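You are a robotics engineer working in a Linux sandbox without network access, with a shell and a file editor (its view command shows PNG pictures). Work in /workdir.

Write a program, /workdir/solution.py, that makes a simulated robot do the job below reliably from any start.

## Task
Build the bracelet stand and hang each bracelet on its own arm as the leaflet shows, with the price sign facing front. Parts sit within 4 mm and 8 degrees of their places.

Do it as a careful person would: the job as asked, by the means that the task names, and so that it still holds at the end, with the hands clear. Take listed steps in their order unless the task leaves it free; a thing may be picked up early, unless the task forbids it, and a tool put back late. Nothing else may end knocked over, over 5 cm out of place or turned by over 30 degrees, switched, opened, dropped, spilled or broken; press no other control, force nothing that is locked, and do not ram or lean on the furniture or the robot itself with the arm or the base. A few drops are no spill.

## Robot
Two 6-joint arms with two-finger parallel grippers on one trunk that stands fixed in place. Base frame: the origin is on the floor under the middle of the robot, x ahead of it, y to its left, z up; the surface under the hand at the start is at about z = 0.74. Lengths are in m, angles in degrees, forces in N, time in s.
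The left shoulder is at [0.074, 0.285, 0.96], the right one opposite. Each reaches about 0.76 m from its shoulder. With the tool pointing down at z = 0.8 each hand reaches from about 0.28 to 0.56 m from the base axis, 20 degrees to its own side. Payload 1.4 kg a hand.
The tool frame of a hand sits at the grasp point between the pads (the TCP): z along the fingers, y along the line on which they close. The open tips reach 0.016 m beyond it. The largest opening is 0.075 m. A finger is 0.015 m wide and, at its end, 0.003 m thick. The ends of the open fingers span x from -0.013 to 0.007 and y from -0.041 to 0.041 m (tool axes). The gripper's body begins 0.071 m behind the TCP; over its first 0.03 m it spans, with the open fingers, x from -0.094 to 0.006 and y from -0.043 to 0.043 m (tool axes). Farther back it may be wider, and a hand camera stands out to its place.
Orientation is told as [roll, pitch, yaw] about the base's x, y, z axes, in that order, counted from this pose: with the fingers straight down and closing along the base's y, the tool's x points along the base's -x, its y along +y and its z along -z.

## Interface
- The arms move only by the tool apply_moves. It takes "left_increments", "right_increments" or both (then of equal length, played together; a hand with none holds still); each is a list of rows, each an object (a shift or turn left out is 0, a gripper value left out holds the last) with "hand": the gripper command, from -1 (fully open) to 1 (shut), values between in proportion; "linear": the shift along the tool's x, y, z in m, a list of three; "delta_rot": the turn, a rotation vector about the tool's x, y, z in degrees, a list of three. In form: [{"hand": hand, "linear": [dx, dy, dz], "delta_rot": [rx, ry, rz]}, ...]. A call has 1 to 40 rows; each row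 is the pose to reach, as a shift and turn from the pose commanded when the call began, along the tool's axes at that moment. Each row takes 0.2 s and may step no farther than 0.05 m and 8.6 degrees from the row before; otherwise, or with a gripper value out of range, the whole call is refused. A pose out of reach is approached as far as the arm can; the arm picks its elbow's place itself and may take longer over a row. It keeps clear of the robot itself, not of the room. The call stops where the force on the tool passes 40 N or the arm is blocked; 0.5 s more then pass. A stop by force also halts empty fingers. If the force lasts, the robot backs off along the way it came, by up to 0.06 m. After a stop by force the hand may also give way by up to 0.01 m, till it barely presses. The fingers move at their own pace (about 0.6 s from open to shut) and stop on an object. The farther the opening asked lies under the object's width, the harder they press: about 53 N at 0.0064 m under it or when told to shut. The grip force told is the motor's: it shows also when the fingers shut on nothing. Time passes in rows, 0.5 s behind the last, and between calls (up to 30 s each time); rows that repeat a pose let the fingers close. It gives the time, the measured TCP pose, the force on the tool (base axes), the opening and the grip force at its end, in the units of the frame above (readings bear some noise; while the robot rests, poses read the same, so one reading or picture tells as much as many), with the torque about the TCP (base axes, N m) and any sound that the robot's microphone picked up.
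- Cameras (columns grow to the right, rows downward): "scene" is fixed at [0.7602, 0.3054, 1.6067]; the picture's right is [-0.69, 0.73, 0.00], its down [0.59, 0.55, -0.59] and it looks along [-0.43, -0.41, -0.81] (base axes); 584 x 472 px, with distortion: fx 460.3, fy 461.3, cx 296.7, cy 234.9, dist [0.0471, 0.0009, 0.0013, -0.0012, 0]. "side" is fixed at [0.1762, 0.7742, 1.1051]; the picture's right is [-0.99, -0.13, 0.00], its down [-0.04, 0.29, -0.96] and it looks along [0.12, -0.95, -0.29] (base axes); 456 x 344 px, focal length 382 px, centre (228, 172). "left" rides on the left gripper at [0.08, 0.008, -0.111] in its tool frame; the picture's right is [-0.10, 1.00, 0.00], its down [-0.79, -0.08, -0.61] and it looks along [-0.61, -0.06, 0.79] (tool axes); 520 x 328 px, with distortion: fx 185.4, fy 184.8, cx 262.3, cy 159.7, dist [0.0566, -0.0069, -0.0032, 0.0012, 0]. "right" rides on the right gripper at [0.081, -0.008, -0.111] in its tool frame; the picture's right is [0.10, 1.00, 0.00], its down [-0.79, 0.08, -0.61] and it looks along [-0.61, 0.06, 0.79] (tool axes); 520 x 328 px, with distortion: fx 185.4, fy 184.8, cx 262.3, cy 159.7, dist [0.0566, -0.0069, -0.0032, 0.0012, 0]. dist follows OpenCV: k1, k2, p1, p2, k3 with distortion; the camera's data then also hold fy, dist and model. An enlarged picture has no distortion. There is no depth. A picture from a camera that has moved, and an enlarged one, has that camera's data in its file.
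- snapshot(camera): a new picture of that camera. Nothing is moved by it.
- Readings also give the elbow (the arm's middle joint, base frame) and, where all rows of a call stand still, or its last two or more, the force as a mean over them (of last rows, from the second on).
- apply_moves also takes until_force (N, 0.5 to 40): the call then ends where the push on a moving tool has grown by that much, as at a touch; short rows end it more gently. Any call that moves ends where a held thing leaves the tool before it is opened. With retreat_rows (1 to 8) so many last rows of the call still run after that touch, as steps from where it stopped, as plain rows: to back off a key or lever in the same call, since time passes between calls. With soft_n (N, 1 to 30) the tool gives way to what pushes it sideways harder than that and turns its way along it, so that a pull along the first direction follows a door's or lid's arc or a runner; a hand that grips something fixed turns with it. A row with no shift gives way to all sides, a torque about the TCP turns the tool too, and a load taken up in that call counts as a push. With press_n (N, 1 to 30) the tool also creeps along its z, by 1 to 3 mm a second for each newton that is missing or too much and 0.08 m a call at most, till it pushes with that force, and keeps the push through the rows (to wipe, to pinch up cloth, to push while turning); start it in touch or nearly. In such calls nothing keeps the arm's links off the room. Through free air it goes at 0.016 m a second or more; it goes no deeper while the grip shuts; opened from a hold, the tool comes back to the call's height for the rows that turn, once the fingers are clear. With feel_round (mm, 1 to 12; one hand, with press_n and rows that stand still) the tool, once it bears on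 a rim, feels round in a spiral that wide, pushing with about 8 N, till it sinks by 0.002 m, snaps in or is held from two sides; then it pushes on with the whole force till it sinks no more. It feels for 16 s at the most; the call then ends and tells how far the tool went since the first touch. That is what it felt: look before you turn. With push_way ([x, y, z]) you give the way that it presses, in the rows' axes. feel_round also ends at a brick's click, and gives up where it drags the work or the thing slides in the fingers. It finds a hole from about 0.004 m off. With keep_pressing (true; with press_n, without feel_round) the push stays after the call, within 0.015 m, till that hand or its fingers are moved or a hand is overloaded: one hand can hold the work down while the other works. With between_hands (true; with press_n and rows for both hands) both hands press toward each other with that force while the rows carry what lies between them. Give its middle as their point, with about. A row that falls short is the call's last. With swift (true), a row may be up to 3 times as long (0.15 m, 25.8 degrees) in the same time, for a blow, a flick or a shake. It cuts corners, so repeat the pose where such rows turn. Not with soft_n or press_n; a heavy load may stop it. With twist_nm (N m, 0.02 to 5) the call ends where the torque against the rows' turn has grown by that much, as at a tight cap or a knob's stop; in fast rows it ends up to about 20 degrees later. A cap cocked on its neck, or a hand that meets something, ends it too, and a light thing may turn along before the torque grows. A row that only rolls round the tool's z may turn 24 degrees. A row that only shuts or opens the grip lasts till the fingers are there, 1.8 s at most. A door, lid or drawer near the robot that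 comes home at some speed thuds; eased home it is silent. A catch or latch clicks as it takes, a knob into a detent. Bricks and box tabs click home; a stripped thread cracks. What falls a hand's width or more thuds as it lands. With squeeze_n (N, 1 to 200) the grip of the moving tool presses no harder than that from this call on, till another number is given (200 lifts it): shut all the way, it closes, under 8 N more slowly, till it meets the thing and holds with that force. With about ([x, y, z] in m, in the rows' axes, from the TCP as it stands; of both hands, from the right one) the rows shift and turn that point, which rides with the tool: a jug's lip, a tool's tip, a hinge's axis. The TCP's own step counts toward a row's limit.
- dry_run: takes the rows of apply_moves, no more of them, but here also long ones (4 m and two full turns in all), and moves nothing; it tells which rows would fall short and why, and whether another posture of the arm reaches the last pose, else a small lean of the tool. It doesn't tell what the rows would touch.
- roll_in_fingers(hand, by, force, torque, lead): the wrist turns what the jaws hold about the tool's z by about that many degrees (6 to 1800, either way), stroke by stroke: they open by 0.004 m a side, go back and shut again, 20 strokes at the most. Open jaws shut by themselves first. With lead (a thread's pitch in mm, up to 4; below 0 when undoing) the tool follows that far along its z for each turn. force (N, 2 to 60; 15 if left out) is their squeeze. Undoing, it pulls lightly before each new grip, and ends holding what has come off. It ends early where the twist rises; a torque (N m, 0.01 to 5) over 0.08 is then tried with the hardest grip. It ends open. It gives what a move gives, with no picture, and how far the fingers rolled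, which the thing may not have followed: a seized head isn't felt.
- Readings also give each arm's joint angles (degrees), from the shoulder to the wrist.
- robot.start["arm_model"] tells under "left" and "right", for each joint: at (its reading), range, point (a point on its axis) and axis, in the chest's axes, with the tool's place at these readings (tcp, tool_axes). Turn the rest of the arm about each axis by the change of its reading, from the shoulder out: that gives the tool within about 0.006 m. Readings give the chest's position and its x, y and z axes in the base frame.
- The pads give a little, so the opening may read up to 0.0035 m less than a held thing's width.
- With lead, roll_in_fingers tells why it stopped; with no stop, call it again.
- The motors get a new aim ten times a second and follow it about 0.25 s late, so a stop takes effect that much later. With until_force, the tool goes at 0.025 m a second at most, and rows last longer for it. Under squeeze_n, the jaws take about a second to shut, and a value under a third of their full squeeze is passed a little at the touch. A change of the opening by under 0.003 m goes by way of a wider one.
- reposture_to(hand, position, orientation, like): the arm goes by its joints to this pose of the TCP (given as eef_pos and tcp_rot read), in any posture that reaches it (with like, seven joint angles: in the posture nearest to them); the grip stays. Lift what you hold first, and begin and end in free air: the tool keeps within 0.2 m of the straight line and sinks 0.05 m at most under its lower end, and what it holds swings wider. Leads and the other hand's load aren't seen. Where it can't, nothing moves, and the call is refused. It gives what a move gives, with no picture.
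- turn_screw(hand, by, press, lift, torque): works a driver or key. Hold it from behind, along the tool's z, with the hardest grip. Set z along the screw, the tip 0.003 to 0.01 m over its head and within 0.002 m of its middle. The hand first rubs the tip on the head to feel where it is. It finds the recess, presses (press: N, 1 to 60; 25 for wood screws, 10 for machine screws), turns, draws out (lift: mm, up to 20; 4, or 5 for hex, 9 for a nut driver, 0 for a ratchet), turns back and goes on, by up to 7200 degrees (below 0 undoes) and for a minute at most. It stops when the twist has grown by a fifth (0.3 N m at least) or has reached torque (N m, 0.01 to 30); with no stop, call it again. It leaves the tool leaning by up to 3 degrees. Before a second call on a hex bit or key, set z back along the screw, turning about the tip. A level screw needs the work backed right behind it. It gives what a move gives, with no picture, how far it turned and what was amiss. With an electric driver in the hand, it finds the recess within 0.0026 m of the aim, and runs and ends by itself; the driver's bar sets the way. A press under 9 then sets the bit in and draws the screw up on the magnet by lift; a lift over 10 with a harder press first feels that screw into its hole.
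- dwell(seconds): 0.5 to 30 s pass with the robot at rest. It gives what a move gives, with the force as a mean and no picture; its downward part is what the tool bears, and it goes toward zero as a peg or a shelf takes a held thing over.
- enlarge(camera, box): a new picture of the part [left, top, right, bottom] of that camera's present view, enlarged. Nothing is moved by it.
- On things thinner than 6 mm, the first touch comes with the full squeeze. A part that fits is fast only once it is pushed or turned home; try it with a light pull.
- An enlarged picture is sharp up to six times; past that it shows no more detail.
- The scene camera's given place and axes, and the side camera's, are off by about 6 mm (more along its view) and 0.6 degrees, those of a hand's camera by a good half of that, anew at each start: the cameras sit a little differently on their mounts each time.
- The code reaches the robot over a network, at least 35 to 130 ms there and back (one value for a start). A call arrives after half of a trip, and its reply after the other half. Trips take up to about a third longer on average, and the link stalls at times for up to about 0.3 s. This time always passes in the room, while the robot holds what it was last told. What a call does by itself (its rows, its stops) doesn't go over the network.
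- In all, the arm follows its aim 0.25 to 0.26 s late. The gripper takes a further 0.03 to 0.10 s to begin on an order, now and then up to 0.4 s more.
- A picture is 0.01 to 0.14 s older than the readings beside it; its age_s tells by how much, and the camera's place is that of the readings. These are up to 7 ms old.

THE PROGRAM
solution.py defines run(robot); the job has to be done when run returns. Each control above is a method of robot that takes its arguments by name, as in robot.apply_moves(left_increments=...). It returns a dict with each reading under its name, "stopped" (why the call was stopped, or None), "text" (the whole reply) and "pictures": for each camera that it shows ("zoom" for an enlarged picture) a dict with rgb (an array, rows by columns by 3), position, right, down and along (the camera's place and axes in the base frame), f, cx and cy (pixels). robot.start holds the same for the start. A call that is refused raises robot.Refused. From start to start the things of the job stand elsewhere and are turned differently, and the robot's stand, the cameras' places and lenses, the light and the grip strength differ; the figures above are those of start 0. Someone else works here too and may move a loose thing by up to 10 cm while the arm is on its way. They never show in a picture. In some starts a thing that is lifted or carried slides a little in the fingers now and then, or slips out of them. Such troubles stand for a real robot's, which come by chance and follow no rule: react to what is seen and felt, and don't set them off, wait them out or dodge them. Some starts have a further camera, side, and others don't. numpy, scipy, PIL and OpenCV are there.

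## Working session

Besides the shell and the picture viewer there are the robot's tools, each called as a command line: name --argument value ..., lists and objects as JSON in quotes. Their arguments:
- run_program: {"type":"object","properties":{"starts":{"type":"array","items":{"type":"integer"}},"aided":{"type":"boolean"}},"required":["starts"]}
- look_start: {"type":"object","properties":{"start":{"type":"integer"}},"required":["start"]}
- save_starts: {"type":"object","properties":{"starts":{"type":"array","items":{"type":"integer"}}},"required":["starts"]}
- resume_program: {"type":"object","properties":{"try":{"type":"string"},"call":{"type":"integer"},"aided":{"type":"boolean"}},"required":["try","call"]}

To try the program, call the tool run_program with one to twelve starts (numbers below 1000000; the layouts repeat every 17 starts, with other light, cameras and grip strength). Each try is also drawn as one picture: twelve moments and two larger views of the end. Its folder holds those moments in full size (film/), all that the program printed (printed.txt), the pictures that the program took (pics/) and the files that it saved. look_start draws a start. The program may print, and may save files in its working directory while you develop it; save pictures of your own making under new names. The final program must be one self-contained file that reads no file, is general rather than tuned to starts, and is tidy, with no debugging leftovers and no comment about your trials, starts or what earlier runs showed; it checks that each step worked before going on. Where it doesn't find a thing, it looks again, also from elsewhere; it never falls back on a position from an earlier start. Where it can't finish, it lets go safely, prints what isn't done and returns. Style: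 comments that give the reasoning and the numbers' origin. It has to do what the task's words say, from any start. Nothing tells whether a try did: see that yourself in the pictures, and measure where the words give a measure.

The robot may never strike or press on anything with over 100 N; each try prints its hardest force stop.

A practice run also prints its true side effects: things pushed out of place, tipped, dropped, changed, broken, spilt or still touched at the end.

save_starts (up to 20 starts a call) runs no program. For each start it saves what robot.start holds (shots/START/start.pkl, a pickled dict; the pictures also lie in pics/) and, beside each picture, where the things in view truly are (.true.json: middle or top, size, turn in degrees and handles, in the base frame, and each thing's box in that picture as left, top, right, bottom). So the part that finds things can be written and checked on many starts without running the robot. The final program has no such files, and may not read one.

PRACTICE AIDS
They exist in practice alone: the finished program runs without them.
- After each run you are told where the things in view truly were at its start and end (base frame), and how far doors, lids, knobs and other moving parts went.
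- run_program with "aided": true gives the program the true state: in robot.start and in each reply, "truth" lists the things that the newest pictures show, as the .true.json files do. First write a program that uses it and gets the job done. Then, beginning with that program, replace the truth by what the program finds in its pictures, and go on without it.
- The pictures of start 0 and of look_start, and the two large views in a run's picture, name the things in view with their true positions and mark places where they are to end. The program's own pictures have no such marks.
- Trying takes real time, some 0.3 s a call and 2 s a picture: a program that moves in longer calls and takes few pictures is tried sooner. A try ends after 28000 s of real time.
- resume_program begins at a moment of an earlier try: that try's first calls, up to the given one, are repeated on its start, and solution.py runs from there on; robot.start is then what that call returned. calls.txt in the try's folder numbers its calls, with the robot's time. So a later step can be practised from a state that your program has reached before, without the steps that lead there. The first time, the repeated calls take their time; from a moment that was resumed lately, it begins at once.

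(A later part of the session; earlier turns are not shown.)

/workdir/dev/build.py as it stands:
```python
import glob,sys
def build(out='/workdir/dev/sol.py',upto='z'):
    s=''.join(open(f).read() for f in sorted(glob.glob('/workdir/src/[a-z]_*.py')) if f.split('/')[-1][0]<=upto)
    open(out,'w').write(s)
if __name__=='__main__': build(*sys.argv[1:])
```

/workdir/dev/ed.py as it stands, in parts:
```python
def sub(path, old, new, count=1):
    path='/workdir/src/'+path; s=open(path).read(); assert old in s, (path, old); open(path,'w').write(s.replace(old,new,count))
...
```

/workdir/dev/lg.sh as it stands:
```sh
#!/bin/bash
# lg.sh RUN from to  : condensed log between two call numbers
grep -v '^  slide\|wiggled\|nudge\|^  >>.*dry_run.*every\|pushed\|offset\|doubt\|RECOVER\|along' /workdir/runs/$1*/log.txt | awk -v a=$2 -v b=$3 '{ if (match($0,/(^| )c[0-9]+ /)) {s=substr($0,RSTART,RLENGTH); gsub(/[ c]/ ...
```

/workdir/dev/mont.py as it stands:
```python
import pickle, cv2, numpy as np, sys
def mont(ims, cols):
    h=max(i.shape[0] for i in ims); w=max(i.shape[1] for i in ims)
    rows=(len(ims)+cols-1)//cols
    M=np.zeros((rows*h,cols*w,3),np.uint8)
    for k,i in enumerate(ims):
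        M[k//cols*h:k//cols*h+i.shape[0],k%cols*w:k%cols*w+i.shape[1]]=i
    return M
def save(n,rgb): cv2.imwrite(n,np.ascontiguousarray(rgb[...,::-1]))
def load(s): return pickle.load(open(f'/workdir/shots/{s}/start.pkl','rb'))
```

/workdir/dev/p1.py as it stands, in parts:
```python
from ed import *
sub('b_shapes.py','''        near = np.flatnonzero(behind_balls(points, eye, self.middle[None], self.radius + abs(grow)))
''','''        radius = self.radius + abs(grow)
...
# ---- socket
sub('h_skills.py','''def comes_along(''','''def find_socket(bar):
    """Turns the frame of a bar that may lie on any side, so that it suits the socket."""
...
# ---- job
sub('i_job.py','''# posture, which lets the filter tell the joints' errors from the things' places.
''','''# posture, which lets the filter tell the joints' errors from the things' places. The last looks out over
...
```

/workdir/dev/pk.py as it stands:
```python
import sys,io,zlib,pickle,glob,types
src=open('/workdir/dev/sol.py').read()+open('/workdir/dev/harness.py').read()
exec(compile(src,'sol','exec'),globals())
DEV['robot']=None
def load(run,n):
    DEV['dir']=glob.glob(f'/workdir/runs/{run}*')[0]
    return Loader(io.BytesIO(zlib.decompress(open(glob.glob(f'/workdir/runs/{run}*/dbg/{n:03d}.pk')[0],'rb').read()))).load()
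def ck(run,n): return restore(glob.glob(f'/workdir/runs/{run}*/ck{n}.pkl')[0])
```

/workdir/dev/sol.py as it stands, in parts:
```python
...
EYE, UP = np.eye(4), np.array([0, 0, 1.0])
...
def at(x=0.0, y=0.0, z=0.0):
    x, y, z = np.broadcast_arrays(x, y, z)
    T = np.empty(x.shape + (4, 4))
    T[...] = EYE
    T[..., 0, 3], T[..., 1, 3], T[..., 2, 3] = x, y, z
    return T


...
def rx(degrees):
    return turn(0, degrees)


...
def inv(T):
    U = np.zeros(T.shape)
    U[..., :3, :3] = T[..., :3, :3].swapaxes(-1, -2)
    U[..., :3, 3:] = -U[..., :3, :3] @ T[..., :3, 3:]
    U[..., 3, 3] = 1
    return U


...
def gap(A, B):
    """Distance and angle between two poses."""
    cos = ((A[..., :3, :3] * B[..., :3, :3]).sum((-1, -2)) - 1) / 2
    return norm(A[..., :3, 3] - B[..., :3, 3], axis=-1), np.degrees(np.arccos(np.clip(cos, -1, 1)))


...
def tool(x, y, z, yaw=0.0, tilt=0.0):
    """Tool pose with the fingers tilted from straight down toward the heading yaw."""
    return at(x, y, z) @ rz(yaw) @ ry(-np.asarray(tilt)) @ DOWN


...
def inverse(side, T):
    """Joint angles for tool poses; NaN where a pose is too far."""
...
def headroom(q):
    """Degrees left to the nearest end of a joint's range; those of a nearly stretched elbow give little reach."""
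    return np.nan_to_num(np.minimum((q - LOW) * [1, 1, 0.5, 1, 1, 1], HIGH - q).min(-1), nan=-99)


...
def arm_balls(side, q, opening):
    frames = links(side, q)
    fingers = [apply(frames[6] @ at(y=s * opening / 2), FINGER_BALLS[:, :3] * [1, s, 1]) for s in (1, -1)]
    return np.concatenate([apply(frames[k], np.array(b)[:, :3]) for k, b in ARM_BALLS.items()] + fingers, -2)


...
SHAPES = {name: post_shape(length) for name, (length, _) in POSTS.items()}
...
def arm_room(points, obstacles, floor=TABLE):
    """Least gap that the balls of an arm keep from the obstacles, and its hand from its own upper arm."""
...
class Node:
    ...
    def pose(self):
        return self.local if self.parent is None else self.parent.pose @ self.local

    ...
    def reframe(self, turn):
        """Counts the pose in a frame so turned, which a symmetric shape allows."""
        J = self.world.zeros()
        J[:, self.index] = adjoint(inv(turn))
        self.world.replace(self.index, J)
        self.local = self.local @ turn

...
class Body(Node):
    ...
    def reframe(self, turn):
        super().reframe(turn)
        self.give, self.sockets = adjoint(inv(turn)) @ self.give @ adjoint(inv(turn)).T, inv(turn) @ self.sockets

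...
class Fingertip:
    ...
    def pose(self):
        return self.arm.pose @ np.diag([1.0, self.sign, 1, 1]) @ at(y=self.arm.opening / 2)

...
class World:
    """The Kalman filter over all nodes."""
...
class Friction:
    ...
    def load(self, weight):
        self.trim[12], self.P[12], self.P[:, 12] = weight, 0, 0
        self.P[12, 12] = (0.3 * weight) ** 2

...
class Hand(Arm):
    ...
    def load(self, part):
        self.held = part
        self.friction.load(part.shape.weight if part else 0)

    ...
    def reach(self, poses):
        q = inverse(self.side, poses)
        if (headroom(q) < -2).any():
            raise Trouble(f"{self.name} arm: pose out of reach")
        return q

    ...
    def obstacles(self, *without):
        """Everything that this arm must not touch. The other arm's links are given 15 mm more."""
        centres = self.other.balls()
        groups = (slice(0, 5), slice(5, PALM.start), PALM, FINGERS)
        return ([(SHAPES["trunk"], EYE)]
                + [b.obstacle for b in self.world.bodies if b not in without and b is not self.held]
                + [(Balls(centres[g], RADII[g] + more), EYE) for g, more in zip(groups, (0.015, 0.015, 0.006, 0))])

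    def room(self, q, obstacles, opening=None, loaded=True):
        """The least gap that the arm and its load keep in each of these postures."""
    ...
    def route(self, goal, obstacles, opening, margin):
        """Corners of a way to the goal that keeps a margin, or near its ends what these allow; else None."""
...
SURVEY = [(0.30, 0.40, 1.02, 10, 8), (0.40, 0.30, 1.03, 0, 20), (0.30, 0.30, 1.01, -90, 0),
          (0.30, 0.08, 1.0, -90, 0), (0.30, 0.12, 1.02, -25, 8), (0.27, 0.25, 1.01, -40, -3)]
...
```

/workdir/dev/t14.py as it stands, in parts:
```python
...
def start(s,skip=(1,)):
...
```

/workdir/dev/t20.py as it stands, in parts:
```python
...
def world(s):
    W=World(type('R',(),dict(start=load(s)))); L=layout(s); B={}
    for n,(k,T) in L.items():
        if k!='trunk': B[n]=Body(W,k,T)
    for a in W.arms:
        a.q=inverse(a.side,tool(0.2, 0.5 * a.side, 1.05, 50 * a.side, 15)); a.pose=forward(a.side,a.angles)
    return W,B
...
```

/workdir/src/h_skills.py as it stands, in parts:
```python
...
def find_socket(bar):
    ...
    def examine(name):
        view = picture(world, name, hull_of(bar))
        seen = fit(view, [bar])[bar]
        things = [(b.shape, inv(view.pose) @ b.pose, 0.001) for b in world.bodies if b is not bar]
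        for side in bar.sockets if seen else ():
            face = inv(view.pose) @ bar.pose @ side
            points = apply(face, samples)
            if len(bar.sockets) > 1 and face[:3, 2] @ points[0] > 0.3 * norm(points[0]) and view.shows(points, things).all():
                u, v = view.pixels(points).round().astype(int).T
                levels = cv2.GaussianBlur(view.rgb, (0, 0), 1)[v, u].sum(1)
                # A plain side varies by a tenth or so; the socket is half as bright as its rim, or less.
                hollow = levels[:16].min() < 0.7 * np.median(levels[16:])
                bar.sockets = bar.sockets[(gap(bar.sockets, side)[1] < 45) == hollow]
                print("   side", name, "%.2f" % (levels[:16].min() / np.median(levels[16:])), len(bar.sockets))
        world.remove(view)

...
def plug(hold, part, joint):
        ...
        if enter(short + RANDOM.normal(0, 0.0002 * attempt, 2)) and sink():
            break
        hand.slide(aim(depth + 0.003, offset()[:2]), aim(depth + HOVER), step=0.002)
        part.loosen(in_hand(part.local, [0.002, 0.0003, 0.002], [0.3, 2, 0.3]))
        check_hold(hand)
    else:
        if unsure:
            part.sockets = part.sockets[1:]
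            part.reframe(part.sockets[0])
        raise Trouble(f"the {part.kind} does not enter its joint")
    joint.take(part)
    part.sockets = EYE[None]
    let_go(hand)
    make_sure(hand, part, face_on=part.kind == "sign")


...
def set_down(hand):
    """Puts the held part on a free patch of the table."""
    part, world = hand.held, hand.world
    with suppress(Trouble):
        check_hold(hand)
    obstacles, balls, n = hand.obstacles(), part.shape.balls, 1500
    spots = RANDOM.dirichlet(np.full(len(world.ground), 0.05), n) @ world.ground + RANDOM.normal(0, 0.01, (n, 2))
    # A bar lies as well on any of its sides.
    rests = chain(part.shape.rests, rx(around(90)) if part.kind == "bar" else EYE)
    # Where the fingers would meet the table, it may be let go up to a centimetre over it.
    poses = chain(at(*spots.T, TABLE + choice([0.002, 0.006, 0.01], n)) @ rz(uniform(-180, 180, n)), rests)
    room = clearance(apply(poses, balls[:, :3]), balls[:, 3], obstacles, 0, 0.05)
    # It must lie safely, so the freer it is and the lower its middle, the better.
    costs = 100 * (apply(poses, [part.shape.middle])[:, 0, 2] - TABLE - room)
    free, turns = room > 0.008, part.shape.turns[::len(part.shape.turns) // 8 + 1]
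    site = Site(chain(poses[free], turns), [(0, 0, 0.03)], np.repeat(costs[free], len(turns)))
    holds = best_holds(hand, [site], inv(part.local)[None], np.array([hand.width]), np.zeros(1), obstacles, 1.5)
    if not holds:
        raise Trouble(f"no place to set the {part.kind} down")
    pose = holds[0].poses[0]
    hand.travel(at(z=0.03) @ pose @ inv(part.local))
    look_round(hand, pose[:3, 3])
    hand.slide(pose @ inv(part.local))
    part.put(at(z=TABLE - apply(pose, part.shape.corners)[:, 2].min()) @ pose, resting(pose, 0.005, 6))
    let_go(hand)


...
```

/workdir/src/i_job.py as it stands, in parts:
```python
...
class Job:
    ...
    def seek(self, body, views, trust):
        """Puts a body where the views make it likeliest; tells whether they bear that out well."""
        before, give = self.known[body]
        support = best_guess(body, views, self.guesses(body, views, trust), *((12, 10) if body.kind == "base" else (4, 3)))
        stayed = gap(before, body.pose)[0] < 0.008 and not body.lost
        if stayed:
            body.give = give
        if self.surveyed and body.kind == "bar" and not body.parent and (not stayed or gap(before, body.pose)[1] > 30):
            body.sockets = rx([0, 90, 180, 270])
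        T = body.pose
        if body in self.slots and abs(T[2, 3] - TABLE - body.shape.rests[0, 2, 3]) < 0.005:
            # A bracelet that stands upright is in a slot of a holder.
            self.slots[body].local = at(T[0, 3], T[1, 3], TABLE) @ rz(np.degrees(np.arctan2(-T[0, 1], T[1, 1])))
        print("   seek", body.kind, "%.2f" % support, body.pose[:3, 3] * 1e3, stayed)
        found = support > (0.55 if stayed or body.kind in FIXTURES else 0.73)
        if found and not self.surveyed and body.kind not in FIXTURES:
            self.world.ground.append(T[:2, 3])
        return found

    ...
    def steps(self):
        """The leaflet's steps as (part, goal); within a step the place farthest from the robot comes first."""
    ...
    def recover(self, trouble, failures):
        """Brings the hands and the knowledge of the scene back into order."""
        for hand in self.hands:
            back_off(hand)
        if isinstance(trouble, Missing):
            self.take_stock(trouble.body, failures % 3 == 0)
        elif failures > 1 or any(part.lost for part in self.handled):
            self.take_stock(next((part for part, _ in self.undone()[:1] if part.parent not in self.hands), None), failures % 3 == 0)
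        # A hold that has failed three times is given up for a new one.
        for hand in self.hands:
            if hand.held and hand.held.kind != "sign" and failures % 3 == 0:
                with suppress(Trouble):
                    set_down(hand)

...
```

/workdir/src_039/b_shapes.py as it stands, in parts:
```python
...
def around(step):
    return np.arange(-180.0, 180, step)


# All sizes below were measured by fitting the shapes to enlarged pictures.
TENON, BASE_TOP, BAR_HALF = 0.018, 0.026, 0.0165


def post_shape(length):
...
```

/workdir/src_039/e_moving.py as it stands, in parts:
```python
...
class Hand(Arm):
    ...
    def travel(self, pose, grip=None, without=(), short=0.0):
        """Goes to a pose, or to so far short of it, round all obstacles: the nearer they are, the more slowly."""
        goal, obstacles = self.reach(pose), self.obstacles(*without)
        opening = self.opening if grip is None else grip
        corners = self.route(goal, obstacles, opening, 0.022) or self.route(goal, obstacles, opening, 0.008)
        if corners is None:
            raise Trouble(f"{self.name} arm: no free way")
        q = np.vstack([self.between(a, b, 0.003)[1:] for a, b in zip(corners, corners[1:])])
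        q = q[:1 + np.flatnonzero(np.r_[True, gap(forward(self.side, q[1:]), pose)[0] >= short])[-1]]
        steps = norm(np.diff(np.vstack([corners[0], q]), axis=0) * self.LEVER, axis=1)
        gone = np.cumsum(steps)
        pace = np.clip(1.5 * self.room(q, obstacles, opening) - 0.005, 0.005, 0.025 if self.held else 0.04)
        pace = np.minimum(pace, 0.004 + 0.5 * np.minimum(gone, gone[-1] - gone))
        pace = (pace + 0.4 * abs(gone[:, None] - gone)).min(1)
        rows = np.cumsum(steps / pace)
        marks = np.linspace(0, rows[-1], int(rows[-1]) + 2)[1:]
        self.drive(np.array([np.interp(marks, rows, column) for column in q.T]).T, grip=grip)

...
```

View /workdir/runs/040_start131/film.png

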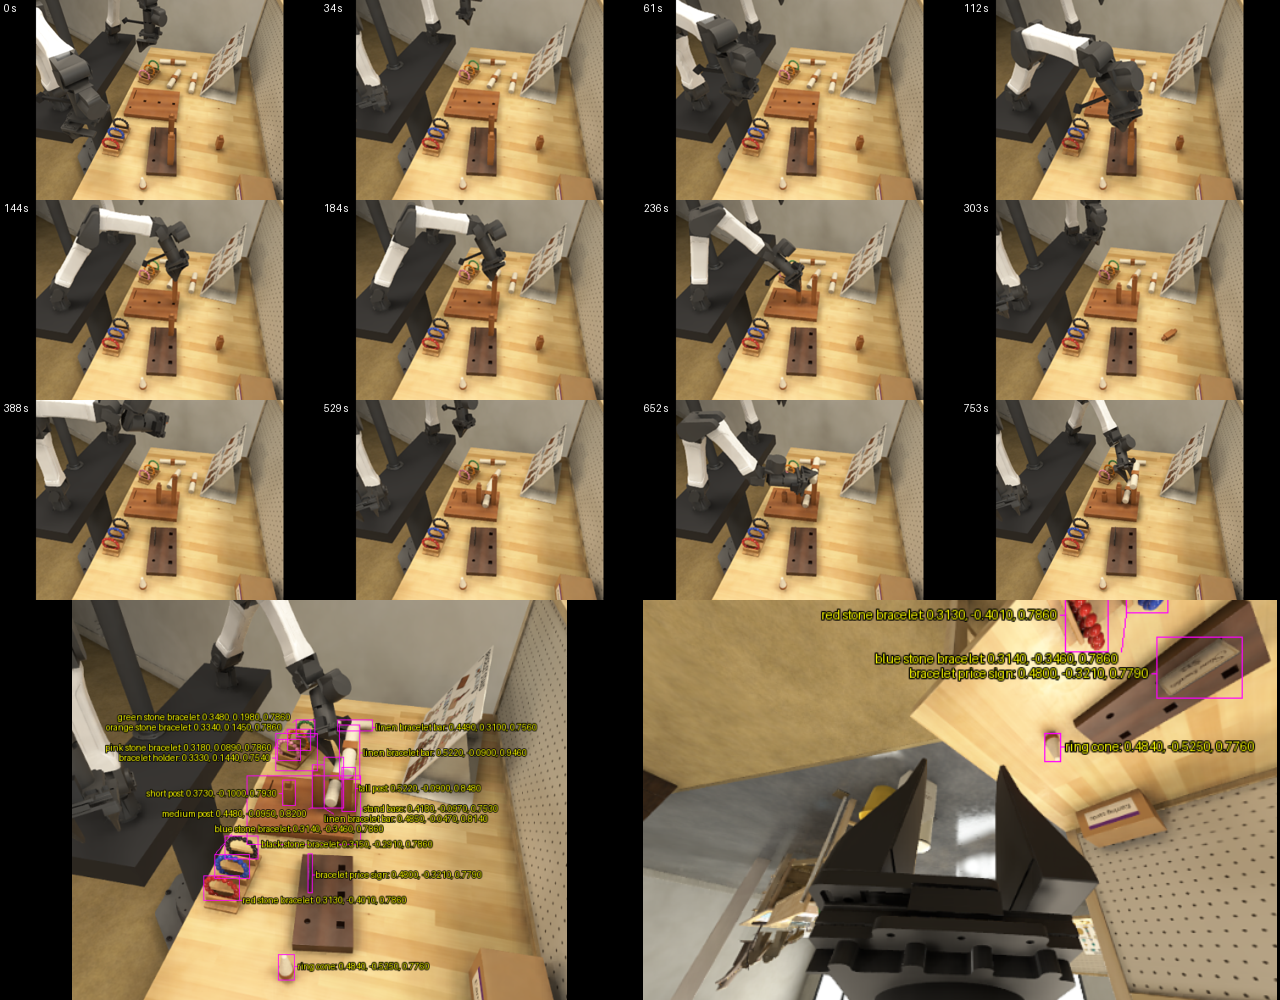

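```bash
cd /workdir/dev; cat > t61.py <<'EOF'
from pk import *
import time
job,*m=ck(sys.argv[1],int(sys.argv[2])); W=job.world
h=next(h for h in job.hands if h.held or h.name==sys.argv[-1]); obs=h.obstacles()
print(h.angles, h.pose[:3,3]*1e3, h.pose[:3,2])
for name,d in (('up',UP),('back',-h.pose[:3,2]),('+y',np.array([0,1,0])),('-x',np.array([-1,0,0]))):
    P=at(*(d[:,None]*np.arange(0,.16,.015)))@h.pose; print(name,h.room(inverse(h.side,P),obs)*1e3)
goal=h.reach(tool(0.2, 0.5 * h.side, 1.05, 50 * h.side, 15))
for margin in (.008,.003,.001,0):
    t=time.time(); print(margin,[h.route(goal,obs,h.opening,margin) is not None for _ in range(3)],'%.1fs'%(time.time()-t))
EOF
export OMP_NUM_THREADS=1 OPENBLAS_NUM_THREADS=1; python t61.py 040_start131 292; cd ..; bash dev/lg.sh 040_start139 405 440 150; bash dev/lg.sh 040_start138 165 225 150
```

```text
[-28.7  33.4 113.   -8.1  24.5  61.2] [479.1  32.3 816. ] [ 0.3 -0.7 -0.7]
up [ 7.1  7.1  7.2  7.2  7.2  7.3  7.3  5.8 -0.6 -2.9  0.9]
back [  7.1   3.3  -1.7  -6.2 -10.4  -5.7   4.   15.3  28.3  30.   30. ]
+y [ 7.1  6.9  6.7  6.7 13.4 24.6 28.7 28.7 28.7 29.4 30. ]
-x [  7.1  -7.1 -21.4 -23.2  -8.2   6.8  -6.6 -21.6 -23.1  -8.8   6.2]
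0.008 [False, False, False] 3.1s
0.003 [True, True, True] 0.5s
0.001 [True, True, True] 0.1s
0 [True, True, True] 0.2s
  p89 c407 right f736 bar True 0.91/0.83/198 moved 0.1/0.0; tall post None 0.00/0.00/1 moved 0.1/0.0 +1/1
  p90 c408 left f578 bar True 0.98/0.96/414 moved 0.6/0.1; tall post True 0.99/0.97/274 moved 1.1/0.2 +1/1
  p91 c409 scene f2814 bar True 0.98/0.92/284 moved 0.6/0.1; tall post True 0.97/0.89/157 moved 0.2/0.0 +1/1
   lowered [ 0.4 -0.8 14.2]
  p92 c413 right f800 bar True 0.96/0.90/218 moved 0.3/0.2; tall post None 0.00/0.00/0 moved 0.2/0.1 +1/1
  p93 c414 left f573 bar True 0.89/0.63/354 moved 0.7/0.3; tall post True 1.00/1.00/116 moved 0.2/0.2 +0/1
  p94 c415 scene f2836 bar True 0.98/0.93/279 moved 0.6/0.2; tall post True 0.99/0.98/84 moved 0.3/0.1 +1/1
  p95 c418 right f322 bar True 0.98/0.96/179 moved 1.4/0.5 +2/2
DONE bar 69 [ 0.1 -0.2  0.   0.3  0.1  0.2]
find_socket c418 t1092 cpu58 bar
  p96 c419 scene f2256 bar True 0.99/0.97/283 moved 0.6/1.0 
   side scene 0.07 1
pick c419 t1092 cpu59 left cost 2.7 at [-67.   0.  44.] bar
  p97 c422 left f191 bar True 0.99/0.97/99 moved 3.9/0.5 +3/3
  p98 c424 left f336 bar True 0.96/0.92/160 moved 2.5/0.3 +3/3
  p99 c426 left f324 bar True 0.98/0.95/161 moved 0.9/0.2 +3/3
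  p100 c430 left f313 bar True 1.00/1.00/109 moved 0.9/0.5 +3/3
take_over c430 t1124 cpu61 right cost 1.3 at [37.8  0.   4.5] bar
Trying again: left arm: no free way
take_over c431 t1131 cpu63 right cost 1.3 at [32.5 -0.  -5.5] bar
  p101 c434 left f311 bar True 0.93/0.88/107 moved 0.2/0.3 
  p102 c436 right f191 bar True 0.99/0.98/133 moved 5.9/1.1 
  p103 c438 right f191 bar True 0.97/0.91/168 moved 3.3/0.5 
  p104 c440 right f191 bar True 0.97/0.91/184 moved 1.0/0.1 
  p51 c167 right f843 bar True 0.97/0.92/299 moved 0.4/0.1; tall post None 0.00/0.00/0 moved 0.2/0.0 +1/1
  p52 c168 left f638 bar True 1.00/1.00/211 moved 1.5/0.0; tall post True 1.00/1.00/75 moved 0.5/0.1 +1/1
  p53 c169 scene f2994 bar True 0.98/0.96/270 moved 0.3/0.2; tall post True 0.94/0.90/109 moved 0.2/0.2 +1/1
  p54 c172 right f354 bar True 0.99/0.97/195 moved 1.5/0.3 +2/2
DONE bar 36 [ 0.1  0.1  0.3  0.1 -0.  -0.2]
pick c172 t394 cpu27 left cost 2.6 at [-34.7   0.   21.2] bar
  p55 c175 left f191 bar True 0.96/0.86/124 moved 3.2/0.2 +1/1
  p56 c177 left f266 bar True 0.96/0.85/167 moved 1.6/0.4 +1/1
  p57 c179 left f252 bar True 0.93/0.80/166 moved 0.6/0.1 +1/1
  >> 182 apply_moves ['stopped in row 16 (left hand): the held thing left the tool; the commanded pose is now the measured one']
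Trying again: left arm: stopped in row 16 (left hand): the held thing left the tool; the commanded pose is now the measured one
pick c182 t426 cpu27 left cost 2.8 at [-38.2   0.   19.5] bar
  p58 c184 left f191 bar True 1.00/1.00/96 moved 0.4/0.1 
  p59 c186 left f259 bar True 0.94/0.79/173 moved 0.9/0.2 
  p60 c188 left f246 bar True 0.97/0.82/157 moved 0.6/0.0 
  p61 c192 left f232 bar True 0.92/0.68/104 moved 1.3/0.6 
plug c192 t448 cpu28 left cost 0.1 at [-37.6  -0.1  20.9] bar
  p62 c195 left f233 bar True 0.99/0.98/103 moved 0.6/0.4 +3/3
  p63 c196 left f191 medium post None 0.00/0.00/0 moved 0.4/0.1; bar True 0.99/0.97/88 moved 0.1/0.2 +3/3
  p64 c198 left f832 bar True 0.99/0.99/155 moved 0.7/0.8; medium post None 0.00/0.00/0 moved 2.4/0.3 +3/3
  p65 c199 scene f2962 bar True 0.97/0.93/328 moved 1.8/0.1; medium post True 0.86/0.80/103 moved 1.3/0.2 +3/3
go_and_see c199 t462 cpu28 right bar medium post
  p66 c201 right f191  +5/5
  p67 c202 right f1089 bar True 0.96/0.90/255 moved 1.3/0.2; medium post True 0.93/0.83/226 moved 1.6/0.2 +3/3
   lowered [-1.3 -0.6 13.4]
  p68 c206 left f777 bar True 0.98/0.94/189 moved 0.3/0.2; medium post None 0.00/0.00/0 moved 1.9/0.3 +3/3
  p69 c207 right f1108 bar True 0.97/0.93/427 moved 0.7/0.2; medium post True 0.98/0.96/54 moved 0.5/0.0 +3/3
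  p70 c210 left f261 bar True 0.99/0.97/174 moved 1.0/0.2 +4/4
DONE bar 28 [-0.1 -0.  -0.2  0.3 -0.1 -0. ]
Trying again: the bar has not been found
survey dump 242 paired 13 of 13
   seek bar 0.95 [493.5 216.9 757.1] False
```

```bash
cd /workdir; bash dev/lg.sh 040_start141 673 800 135 | head -70; grep -n "side\b" runs/040_start141/log.txt | tail -12; grep -h "DROP.* at" runs/040_start{133,135,141}/log.txt
```

```text
survey dump 700 paired 3 of 11
   seek bar 0.96 [ 379.7 -159.7  784.2] False
find_socket c700 t2056 cpu243 bar
  p186 c701 scene f2244 bar True 0.99/0.98/274 moved 0.4/1.5 
   side scene 0.98 3
go_and_see c701 t2056 cpu243 right
  p187 c703 right f191 bar True 0.96/0.94/170 moved 0.6/0.5 +2/2
  p188 c704 right f338 bar True 0.99/0.92/281 moved 0.5/0.4 
   side right 0.98 2
go_and_see c704 t2066 cpu243 right
  p189 c706 right f191 bar True 0.91/0.86/166 moved 2.0/0.2 +2/2
  p190 c707 right f365 bar True 0.95/0.93/217 moved 0.2/0.2 
go_and_see c708 t2083 cpu243 left
  p191 c711 left f191 bar True 0.93/0.90/176 moved 5.9/0.7 +2/2
  p192 c712 left f352 bar True 0.96/0.91/287 moved 0.3/0.3 
pick c712 t2093 cpu244 right cost 2.3 at [48.4 -0.   9.8] bar
  p193 c716 right f191 bar True 0.97/0.88/86 moved 1.7/0.3 +2/2
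  p194 c718 right f253 bar True 0.98/0.95/185 moved 0.9/0.3 +2/2
  p195 c720 right f203 bar True 0.98/0.93/163 moved 0.7/0.1 +2/2
  p196 c724 right f191 bar True 0.95/0.87/148 moved 1.3/1.1 +2/2
find_socket c724 t2124 cpu245 bar
  p197 c725 scene f2190 bar None 0.00/0.00/0 moved 0.0/0.0 
go_and_see c725 t2124 cpu245 left
  p198 c727 left f191 bar True 0.97/0.92/96 moved 3.4/1.0 +2/2
  p199 c728 left f577 bar True 1.00/0.98/269 moved 0.8/0.3 
   side left 0.65 1
take_over c728 t2132 cpu246 left cost 0.8 at [0.5 0.  8.3] bar
  p200 c731 right f191 bar True 0.99/0.97/147 moved 1.3/0.2 
  p201 c734 left f191 bar True 0.97/0.90/88 moved 1.9/0.4 
  p202 c737 left f353 bar True 0.99/0.96/170 moved 1.5/0.5 
  p203 c739 left f276 bar True 0.99/0.97/145 moved 0.7/0.1 
  p204 c744 left f206 bar True 0.97/0.90/105 moved 0.9/0.2 
plug c744 t2180 cpu248 left cost 0.9 at [0.2 0.1 8.9] bar
  p205 c748 left f206 bar True 0.98/0.93/104 moved 0.3/0.3 +1/1
  p206 c749 left f191 short post True 0.89/0.81/83 moved 0.4/0.1; bar True 0.99/0.96/99 moved 0.1/0.0 +2/2
  p207 c751 left f777 bar True 0.94/0.90/229 moved 0.6/0.4; short post None 0.00/0.00/0 moved 2.2/0.3 +1/2
  p208 c752 scene f2795 bar True 0.97/0.94/262 moved 1.0/0.2; short post True 0.81/0.79/62 moved 0.5/0.1 +2/2
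  p209 c756 left f771 bar True 0.94/0.84/233 moved 0.0/0.0; short post None 0.00/0.00/0 moved 0.5/0.1 +1/2
  p210 c757 scene f2795 bar True 0.99/0.98/267 moved 0.8/0.1; short post True 0.80/0.76/69 moved 0.2/0.1 +2/2
   lowered [-0.3 -0.1 17.5]
  p211 c770 left f206 bar True 0.95/0.89/104 moved 0.9/0.6 +3/3
  p212 c771 left f802 bar True 0.94/0.90/197 moved 0.8/0.6; short post None 0.00/0.00/0 moved 0.8/0.1 +2/2
  p213 c772 scene f2795 bar True 0.98/0.97/264 moved 0.4/0.2; short post True 0.79/0.77/57 moved 0.2/0.0 +2/2
  p214 c775 left f789 bar True 0.97/0.92/202 moved 0.1/0.1; short post None 0.00/0.00/3 moved 0.2/0.0 +2/2
  p215 c776 scene f2795 bar True 0.97/0.95/267 moved 0.2/0.1; short post True 0.81/0.80/59 moved 0.9/0.4 +2/2
go_and_see c776 t2264 cpu249 right bar short post
  p216 c778 right f191  +4/4
  p217 c779 right f656 bar True 1.00/1.00/205 moved 0.9/0.2; short post True 0.94/0.82/218 moved 1.2/0.4 +2/2
   lowered [-0.   0.3 18.4]
  p218 c792 left f206 bar True 0.96/0.90/106 moved 0.8/0.7 +2/2
  p219 c793 left f776 bar True 0.95/0.89/219 moved 0.7/0.5; short post None 0.89/0.88/9 moved 1.3/0.2 +2/2
  p220 c794 right f657 bar True 0.99/0.96/205 moved 1.1/0.1; short post True 0.93/0.76/221 moved 1.2/0.2 +2/2
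  p221 c795 scene f2795 bar True 0.97/0.94/263 moved 0.3/0.1; short post True 0.85/0.75/60 moved 0.4/0.2 +2/2
243:   side scene 0.98 3
260:   side scene 0.97 3
267:   side right 0.92 2
298:   side scene 0.21 1
326:   side scene 0.14 1
359:   side scene 0.37 1
440:   side left 0.61 1
536:   side scene 0.98 3
540:   side right 0.98 2
560:   side left 0.65 1
DROP medium post at [ 597.6 -112.5  864.4]
DROP bar at [405.8 130.  933.1]
DROP cone at [278.7 -38.6 845.1]
DROP tall post at [ 730.8 -338.4  899.4]
DROP bar at [ 591.4   85.1 1089.4]
DROP bar at [483.3 -95.3 920.5]
DROP cone at [ 354.4 -196.6  978.5]
DROP short post at [ 436.5 -234.7  897.3]
DROP bar at [ 392.  -215.3 1067.1]
DROP bar at [ 435.   -98.2 1025.9]
DROP bar at [ 380.9 -161.9  908.2]
```

```bash
cd /workdir; grep -h "   side " runs/040*/log.txt | awk '{print $3}' | sort -n | tr '\n' ' '; echo; bash dev/lg.sh 040_start141 245 470 120 | grep -v "True.*moved" | head -50; grep -h "would meet\|short by" runs/040*/log.txt | cut -c1-260 | head
```

```text
0.04 0.05 0.07 0.09 0.13 0.14 0.16 0.19 0.21 0.22 0.37 0.61 0.65 0.87 0.89 0.90 0.91 0.91 0.92 0.92 0.93 0.93 0.94 0.95 0.95 0.95 0.95 0.95 0.95 0.96 0.96 0.97 0.97 0.97 0.97 0.97 0.97 0.98 0.98 0.98 0.98 0.98 0.98 0.98 0.98 0.99 0.99 0.99 0.99 0.99 1.00 1.00 1.01 1.02 1.03 
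survey dump 269 paired 10 of 10
   seek bar 0.93 [ 452.9 -173.1  784.3] False
   seek bar 0.95 [527.6 101.6 756.5] False
find_socket c269 t693 cpu47 bar
   side scene 0.98 3
go_and_see c270 t693 cpu47 left
  p65 c272 left f191 bar False 0.00/0.00/0 moved 3.5/0.4 +1/1
  p66 c273 left f298 bar False 0.00/0.00/0 moved 0.7/0.1 +1/1
  p67 c274 scene f2224 bar False 0.00/0.00/0 moved 0.3/0.0 +1/1
go_and_see c274 t706 cpu49 right bar
  p68 c277 right f191  +1/2
  p69 c278 right f323 bar False 0.00/0.00/0 moved 1.6/0.3 +1/1
Trying again: the bar is not in its place
survey dump 305 paired 10 of 10
   seek bar 0.95 [567.6 157.4 756.6] False
find_socket c305 t798 cpu53 bar
   side scene 0.97 3
go_and_see c306 t798 cpu53 left
go_and_see c310 t818 cpu54 right
   side right 0.92 2
go_and_see c316 t839 cpu54 left
go_and_see c320 t856 cpu54 right
pick c324 t865 cpu56 left cost 1.0 at [-2.   0.   8.7] bar
find_socket c336 t899 cpu57 bar
go_and_see c337 t899 cpu57 right
take_over c341 t909 cpu58 right cost 1.5 at [39.5 -0.   7.5] bar
find_socket c357 t958 cpu58 bar
   side scene 0.21 1
plug c358 t958 cpu58 right cost 0.1 at [38.8  0.4  8.2] bar
   lowered [-0.6 -0.7 16.1]
DONE bar 73 [-0.   0.1  0.6  0.8 -0.  -0.1]
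find_socket c378 t1005 cpu60 bar
   side scene 0.14 1
pick c379 t1005 cpu61 right cost 2.0 at [25.9 -0.  14.9] bar
take_over c390 t1032 cpu63 left cost 1.4 at [-28.5   0.   34.9] bar
plug c404 t1069 cpu64 left cost 0.1 at [-27.4   0.2  36.9] bar
  >> 406 apply_moves ['heard: thud']
DROP bar at [ 435.   -98.2 1025.9]
  >> 407 apply_moves ['heard: thud']
Trying again: left arm: DROP bar
survey dump 431 paired 10 of 10
   seek bar 0.96 [444.5  82.8 756.6] True
   seek bar 0.71 [704.2  68.1 756.5] False
  p111 c432 scene f2351  
   seek bar 0.74 [708.6  69.5 756.5] False
find_socket c432 t1150 cpu72 bar
   side scene 0.37 1
pick c433 t1150 cpu76 left cost 15.7 at [50.2 -0.  15.6] bar
  p113 c436 left f191 bar False 0.00/0.00/0 moved 0.0/0.0 
  p114 c437 left f373 bar False 0.00/0.00/0 moved 0.0/0.0 
  >> 439 dry_run ['left hand would fall short: row 38 (row 38: joint 4 at its end (1 is at the shoulder); short by 0.012 m and 274.0 degrees; another posture of the arm reaches the last pose)']
Trying again: the left arm would meet the robot's body
RECOVER 439 the left arm would meet the robot's body
  >> 518 dry_run ["right hand would fall short: row 3, 4, 5, 6, 7, 8, 9 (row 3: the arm would meet the robot's body; short by 0.003 m and 0.0 degrees; another posture of the arm reaches the last pose)"]
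Trying again: the right arm would meet the robot's body
RECOVER 518 the right arm would meet the robot's body
[c48 p4 right arm: DROP short post] short:45 [c136 p26 right arm: stopped in row 26 (right hand): the held thing left the tool; the commanded pose is now the measured one] [c177 p30 right arm: stopped in row 14 (right hand): the held thing left the tool; the c
```

```bash
cd /workdir; grep -B3 "side left 0.61" runs/040_start141/log.txt | cut -c1-100; cat dev/dm.py | head -20; python dev/dm.py 040_start141 2 199 $(grep -B1 "side left 0.61" runs/040_start141/log.txt | head -1 | awk '{print substr($1,2)}')
```

```text
go_and_see c543 t1533 cpu155 left
  p143 c545 left f191 bar True 0.89/0.77/66 moved 12.6/0.3 
  p144 c546 left f411 bar True 0.60/0.47/149 moved 0.3/0.3 
   side left 0.61 1
import sys,cv2,glob
from mont import mont,save
d=glob.glob(f'/workdir/runs/{sys.argv[1]}*')[0]; cols=int(sys.argv[2]); ims=[]
for a in sys.argv[3:]:
    r=list(map(int,a.split('-')))
    for i in range(r[0],r[-1]+1):
        im=cv2.imread(f'{d}/dbg/{i:03d}.jpg')
        if im is not None:
            k=min(1560/cols/im.shape[1],1560/cols*.63/im.shape[0]); ims.append(cv2.resize(im[...,::-1],None,fx=k,fy=k,interpolation=cv2.INTER_AREA))
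save('/workdir/v/a.png',mont(ims,cols))
```

View /workdir/v/a.png

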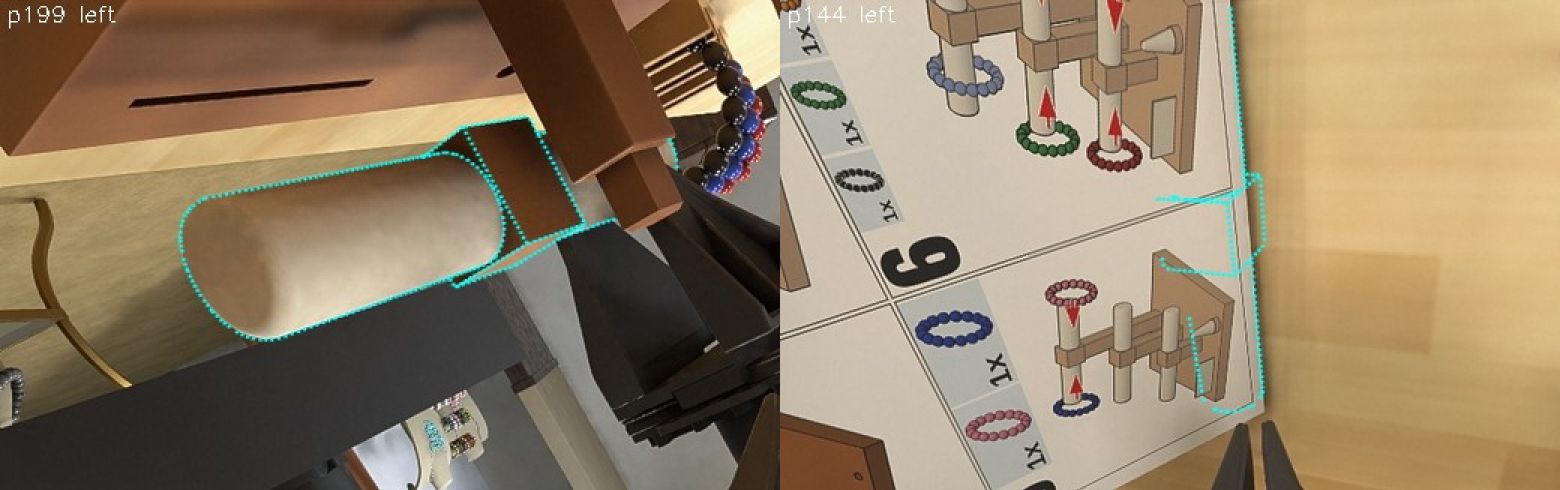

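```bash
cd /workdir; cat > /tmp/e5.py <<'EOF'
import sys; sys.path.insert(0,'/workdir/dev')
from ed import *
sub('e_moving.py','''        corners = self.route(goal, obstacles, opening, 0.022) or self.route(goal, obstacles, opening, 0.008)
''','''        corners = next(filter(None, (self.route(goal, obstacles, opening, margin) for margin in (0.022, 0.008, 0.002))), None)
''')
sub('i_job.py','any(part.lost for part in self.handled)','any(part.lost for part, _ in self.steps())')
sub('h_skills.py','''                # A plain side varies by a tenth or so; the socket is half as bright as its rim, or less.
                hollow = levels[:16].min() < 0.7 * np.median(levels[16:])
                bar.sockets = bar.sockets[(gap(bar.sockets, side)[1] < 45) == hollow]
                print("   side", name, "%.2f" % (levels[:16].min() / np.median(levels[16:])), len(bar.sockets))
''','''                # A plain side varies by a tenth or so; the socket is at most 0.4 times as bright as its rim.
                depth = levels[:16].min() / np.median(levels[16:])
                if not 0.5 < depth < 0.75:
                    bar.sockets = bar.sockets[(gap(bar.sockets, side)[1] < 45) == (depth <= 0.5)]
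                print("   side", name, "%.2f" % depth, len(bar.sockets))
''')
sub('h_skills.py','''            part.reframe(part.sockets[0])
''','''            part.reframe(part.sockets[0])
        elif part.kind == "bar":
            part.sockets = SIDES_OF_BAR
''')
sub('i_job.py','rx([0, 90, 180, 270])','SIDES_OF_BAR')
sub('b_shapes.py','''TENON, BASE_TOP, BAR_HALF = 0.018, 0.026, 0.0165
''','''TENON, BASE_TOP, BAR_HALF = 0.018, 0.026, 0.0165
SIDES_OF_BAR = rx([0, 90, 180, 270])
''')
sub('h_skills.py','''rx(around(90)) if part.kind == "bar" else EYE''','''SIDES_OF_BAR if part.kind == "bar" else EYE''')
EOF
python /tmp/e5.py; for s in 132 133 134 135 136 137 139 140 142; do echo -n "$s: "; awk '/survey dump/{printf " | %s(%s/%s)",$3,$5,$7; on=1} on&&/^   seek/{printf " %s %s", substr($2,1,4), ($3=="post"?$4:$3)} ' runs/040_start$s/log.txt | cut -c1-520; echo; done
```

```text
132:  | 78(13/13) shor 0.93 | 166(13/13) medi 0.93 | 208(13/13) medi 0.69 medi 0.97 | 420(13/13) bar 0.94 | 458(7/8) | 584(13/13)

133:  | 115(12/12) medi 0.92 cone 0.91 | 276(13/13) bar 0.95 bar 0.95 | 455(13/13) cone 0.45 cone 0.47 cone 0.45 cone 0.56 cone 0.56 cone 0.42 cone 0.31 cone 0.35 | 510(13/13) gree 0.87 cone 0.50 cone 0.44 cone 0.37 cone 0.44 cone 0.23 cone 0.23 | 561(3/12) cone 0.40 cone 0.41 cone 0.38 cone 0.40 cone 0.43 cone 0.38 cone 0.38 | 615(13/13) cone 0.60 cone 0.44 cone 0.53 cone 0.48 cone 0.52 cone 0.51 cone 0.50 cone 0.55 | 669(13/13) rack 0.95 cone 0.50 cone 0.36 cone 0.40 cone 0.28 cone 0.43 cone 0.28 cone 0.39 | 713(13/13

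134:  | 99(9/9) medi 0.94 | 198(9/9) bar 0.93 bar 0.97 | 382(9/9) cone 0.90 | 448(9/9)

135:  | 79(13/13) tall 0.94 | 243(13/13) bar 0.96 bar 0.94 | 415(13/13) bar 0.96 | 508(13/13) cone 0.61 cone 0.40 cone 0.38 cone 0.40 cone 0.55 cone 0.45 cone 0.41 cone 0.35 | 561(13/13) cone 0.45 cone 0.44 cone 0.45 cone 0.46 cone 0.48 cone 0.45 cone 0.40 | 596(2/10) cone 0.56 cone 0.48 cone 0.43 cone 0.49 cone 0.46 cone 0.45 cone 0.36 cone 0.37 | 638(13/13) cone 0.44 cone 0.38 cone 0.37 cone 0.36 cone 0.35 cone 0.30 cone 0.30 | 686(13/13) cone 0.44 cone 0.47 cone 0.41 cone 0.31 cone 0.38 cone 0.32 cone 0.30 | 727(13/1

136:  | 73(10/10) tall 0.94 | 156(10/10) medi 0.95 | 303(10/10) bar 0.91 bar 0.95 | 391(10/10) bar 0.95 bar 0.95 | 530(10/10) cone 0.95 | 618(10/10)

137:  | 99(8/8) medi 0.95 | 209(9/9) bar 0.92 bar 0.95 | 335(9/9) bar 0.93 | 419(9/9) cone 0.91 | 483(9/9)

139:  | 81(13/13) tall 0.97 | 152(13/13) medi 0.84 | 289(13/13) bar 0.96 bar 0.96 | 349(13/13) bar 0.95 bar 0.96 | 548(13/13) cone 0.91 | 590(13/13) cone 0.92 | 685(13/13)

140:  | 168(13/13) bar 0.92 bar 0.96 | 297(13/13) bar 0.95 | 389(13/13) cone 0.95 | 476(13/13)

142:  | 76(11/11) tall 0.96 cone 0.93 | 295(11/11) bar 0.94 | 390(11/11) cone 0.88 | 476(11/11)
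```

```bash
cd /workdir/dev; python build.py; cat > t62.py <<'EOF'
from pk import *
for x,y,z,yaw,tilt in SURVEY:
    q=inverse(1,tool(x,y,z,yaw,tilt)); print(q,headroom(q), arm_room(arm_balls(1,q[None],.004),[(SHAPES['trunk'],EYE)]))
for run,n in (('040_start137',79),('040_start134',77),('040_start136',49)):
    job,*m=ck(run,n)
    print([(k[0].name[0],k[1],'%.1f'%headroom(inverse(k[0].side,v.pose@inv(job.world.cameras[k[0].name].local)))) for k,v in job.first_views.items() if k!='scene'])
EOF
python t62.py
```

```text
[21.7  0.2 94.4 77.6  1.6 11.6] 7.445433192852917 [0.]
[ 0.   6.9 85.7 67.4 -0.   0. ] 17.613860944009033 [0.]
[-10.4  -5.8 103.3  82.5   0.   79.6] 2.466218393707777 [0.]
[-47.7  19.1  77.6  83.3   0.   42.3] 1.735175024291678 [0.]
[-36.1   9.   84.8  78.3  -1.5 -11. ] 6.709138531856453 [0.]
[-18.5  -0.8  99.1  84.4  -1.1  21.5] 0.5763710134132936 [0.]
[('l', 0, '5.2'), ('l', 1, '14.7'), ('l', 2, '-0.1'), ('l', 3, '-0.7'), ('l', 4, '4.0'), ('l', 5, '-1.9'), ('r', 0, '5.6'), ('r', 1, '15.3'), ('r', 2, '0.5'), ('r', 3, '-0.0'), ('r', 4, '4.3'), ('r', 5, '-1.7')]
[('l', 0, '5.3'), ('l', 1, '14.5'), ('l', 2, '0.2'), ('l', 3, '-0.5'), ('l', 4, '3.8'), ('l', 5, '-2.0'), ('r', 0, '4.9'), ('r', 1, '14.4'), ('r', 2, '0.0'), ('r', 3, '-0.7'), ('r', 4, '3.7'), ('r', 5, '-2.0')]
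[('l', 0, '10.1'), ('l', 1, '19.6'), ('l', 2, '5.2'), ('l', 3, '3.8'), ('l', 4, '9.0'), ('l', 5, '3.6'), ('r', 0, '3.8'), ('r', 1, '13.3'), ('r', 2, '-1.3'), ('r', 3, '-2.7'), ('r', 4, '2.6'), ('r', 5, '-3.2')]
```

```bash
cd /workdir; bash dev/lg.sh 040_start132 420 462 200 | grep -v "True.*moved"; grep -h "short by" runs/03[689]*/log.txt | grep ">>" | sed 's/; another.*//' | cut -c1-220 | head -30; python - <<'EOF'
import pickle
s=pickle.load(open('/workdir/shots/0/start.pkl','rb'))
for j in s['arm_model']['left']['joints'] if 'joints' in s['arm_model']['left'] else s['arm_model']['left']: print(j)
EOF
```

```text
find_socket c420 t1033 cpu61 bar
  p100 c421 scene f2462 bar None 0.00/0.00/0 moved 0.0/0.0 
go_and_see c421 t1033 cpu61 right
   side right 0.04 1
pick c425 t1047 cpu62 right cost 2.7 at [39.8 -0.  47.8] bar
take_over c435 t1071 cpu63 left cost 0.7 at [0.5 0.  8.3] bar
  >> 439 dry_run ['left hand would fall short: row 38 (row 38: joint 4 at its end (1 is at the shoulder); short by 0.012 m and 274.0 degrees; another posture of the arm reaches the last pose)']
Trying again: the left arm would meet the robot's body
survey dump 458 paired 7 of 8
take_over c458 t1132 cpu65 left cost 0.7 at [0.5 0.  8.3] bar
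  >> 132 dry_run ['right hand would fall short: row 36, 37, 38, 39, 40 (row 36: joint 4 at its end (1 is at the shoulder); short by 0.032 m and 321.0 degrees
  >> 738 dry_run ['left hand would fall short: row 16 (row 16: joint 4 at its end (1 is at the shoulder); short by 0.003 m and 1.0 degrees
  >> 823 dry_run ['left hand would fall short: row 12, 13, 14, 15 (row 12: joint 4 at its end (1 is at the shoulder); short by 0.004 m and 1.0 degrees
  >> 236 dry_run ['left hand would fall short: row 28 (row 28: joint 4 at its end (1 is at the shoulder); short by 0.017 m and 208.0 degrees
  >> 398 dry_run ["left hand would fall short: row 34 (row 34: the arm can't take that pose from this posture; short by 0.029 m and 347.0 degrees
  >> 399 dry_run ["left hand would fall short: row 32 (row 32: the arm can't take that pose from this posture; short by 0.039 m and 333.0 degrees
  >> 400 dry_run ['left hand would fall short: row 28, 29, 30, 31, 32, 33, 34, 35, 36, 37, 38, 39 (row 28: joint 4 at its end (1 is at the shoulder); short by 0.032 m and 298.0 degrees
  >> 433 dry_run ['left hand would fall short: row 12, 14 (row 12: joint 4 at its end (1 is at the shoulder); short by 0.003 m and 1.0 degrees
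  >> 472 dry_run ['left hand would fall short: row 16, 18, 19, 20, 21 (row 16: joint 4 at its end (1 is at the shoulder); short by 0.013 m and 0.0 degrees
  >> 556 dry_run ['left hand would fall short: row 32 (row 32: joint 4, 6 at its end (1 is at the shoulder); short by 0.002 m and 202.0 degrees
  >> 104 dry_run ['right hand would fall short: row 14, 15, 16, 17, 18, 19, 20 (row 14: joint 4 at its end (1 is at the shoulder); short by 0.012 m and 0.0 degrees
  >> 193 dry_run ['right hand would fall short: row 27, 28, 29, 30 (row 27: joint 4 at its end (1 is at the shoulder); short by 0.006 m and 1.0 degrees
  >> 357 dry_run ['right hand would fall short: row 12, 13, 14, 15, 16 (row 12: joint 4 at its end (1 is at the shoulder); short by 0.005 m and 1.0 degrees
  >> 523 dry_run ['right hand would fall short: row 10, 11 (row 10: joint 4 at its end (1 is at the shoulder); short by 0.012 m and 3.0 degrees
  >> 270 dry_run ['left hand would fall short: row 16 (row 16: joint 4 at its end (1 is at the shoulder); short by 0.003 m and 0.0 degrees
  >> 469 dry_run ['left hand would fall short: row 15, 16, 17, 18, 19 (row 15: joint 4 at its end (1 is at the shoulder); short by 0.007 m and 1.0 degrees
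  >> 596 dry_run ['left hand would fall short: row 30, 31, 32, 33, 34, 35, 36, 37 (row 30: joint 4 at its end (1 is at the shoulder); short by 0.014 m and 6.0 degrees
  >> 340 dry_run ['left hand would fall short: row 14, 16, 17, 18, 19, 20, 21 (row 14: joint 4 at its end (1 is at the shoulder); short by 0.01 m and 0.0 degrees
  >> 387 dry_run ['right hand would fall short: row 33 (row 33: joint 4 at its end (1 is at the shoulder); short by 0.023 m and 352.0 degrees
  >> 414 dry_run ['right hand would fall short: row 36 (row 36: joint 4 at its end (1 is at the shoulder); short by 0.016 m and 337.0 degrees
at
range
point
axis
slides
tcp
tool_axes
```

```bash
cd /workdir; python - <<'EOF'
import pickle,numpy as np,sys
sys.path.insert(0,'dev')
s=pickle.load(open('/workdir/shots/0/start.pkl','rb'))
for side in ('left','right'):
    m=s['arm_model'][side]; print(m['at'],m['range'])
import sol
W=sol.World(type('R',(),dict(start=s)))
print([a.q for a in W.arms])
EOF
```

```text
[47.24, 22.84, 0.0, 80.94, 76.05, 90.56, 46.4] [[-148.0, 173.0], [-88.0, 118.0], [0.0, 0.0], [2.0, 175.0], [-88.0, 88.0], [2.0, 178.0], [-118.0, 118.0]]
[-5.02, 12.75, 0.0, 94.51, 72.65, 89.45, -6.23] [[-148.0, 173.0], [-88.0, 118.0], [0.0, 0.0], [2.0, 175.0], [-88.0, 88.0], [2.0, 178.0], [-118.0, 118.0]]
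[array([-47.22994485,  22.86316533,  80.89393235,  76.11564322,
        -0.56903723, -46.43062192]), array([-4.98969126, 12.81397437, 94.43681796, 72.70370223, -0.50786716,
       -6.18992592])]
```

```bash
cd /workdir; grep -n "headroom" src/*.py | cut -c1-190
```

```text
src/a_geometry.py:186:def headroom(q):
src/e_moving.py:140:        self.play(forward(self.side, np.vstack([aims[0], aims, aims[-1], easing])), grip, near or headroom(aims).min() < 0)
src/e_moving.py:149:        if (headroom(q) < -2).any():
src/e_moving.py:165:        poses = poses[np.minimum.accumulate(headroom(inverse(self.side, poses))) > -1.9]
src/e_moving.py:256:            if headroom(q) > 0 and free(branch[-1], q):
src/f_looking.py:142:    order = np.flatnonzero((headroom(q) > 4) & (poses[:, 2, 3] > floor + 0.04))
src/g_planning.py:30:        index = np.flatnonzero(headroom(inverse(hand.side, H)) > -slack)
src/g_planning.py:31:        least = np.min([headroom(inverse(hand.side, T)) for T, _ in self.stops(H[index])], 0)
src/g_planning.py:186:    spare = headroom(q).min(0)
src/i_job.py:66:                for pose in poses[(headroom(q) > 0) & (hand.room(np.nan_to_num(q), hand.obstacles()) > 0.02)][:1]:
```

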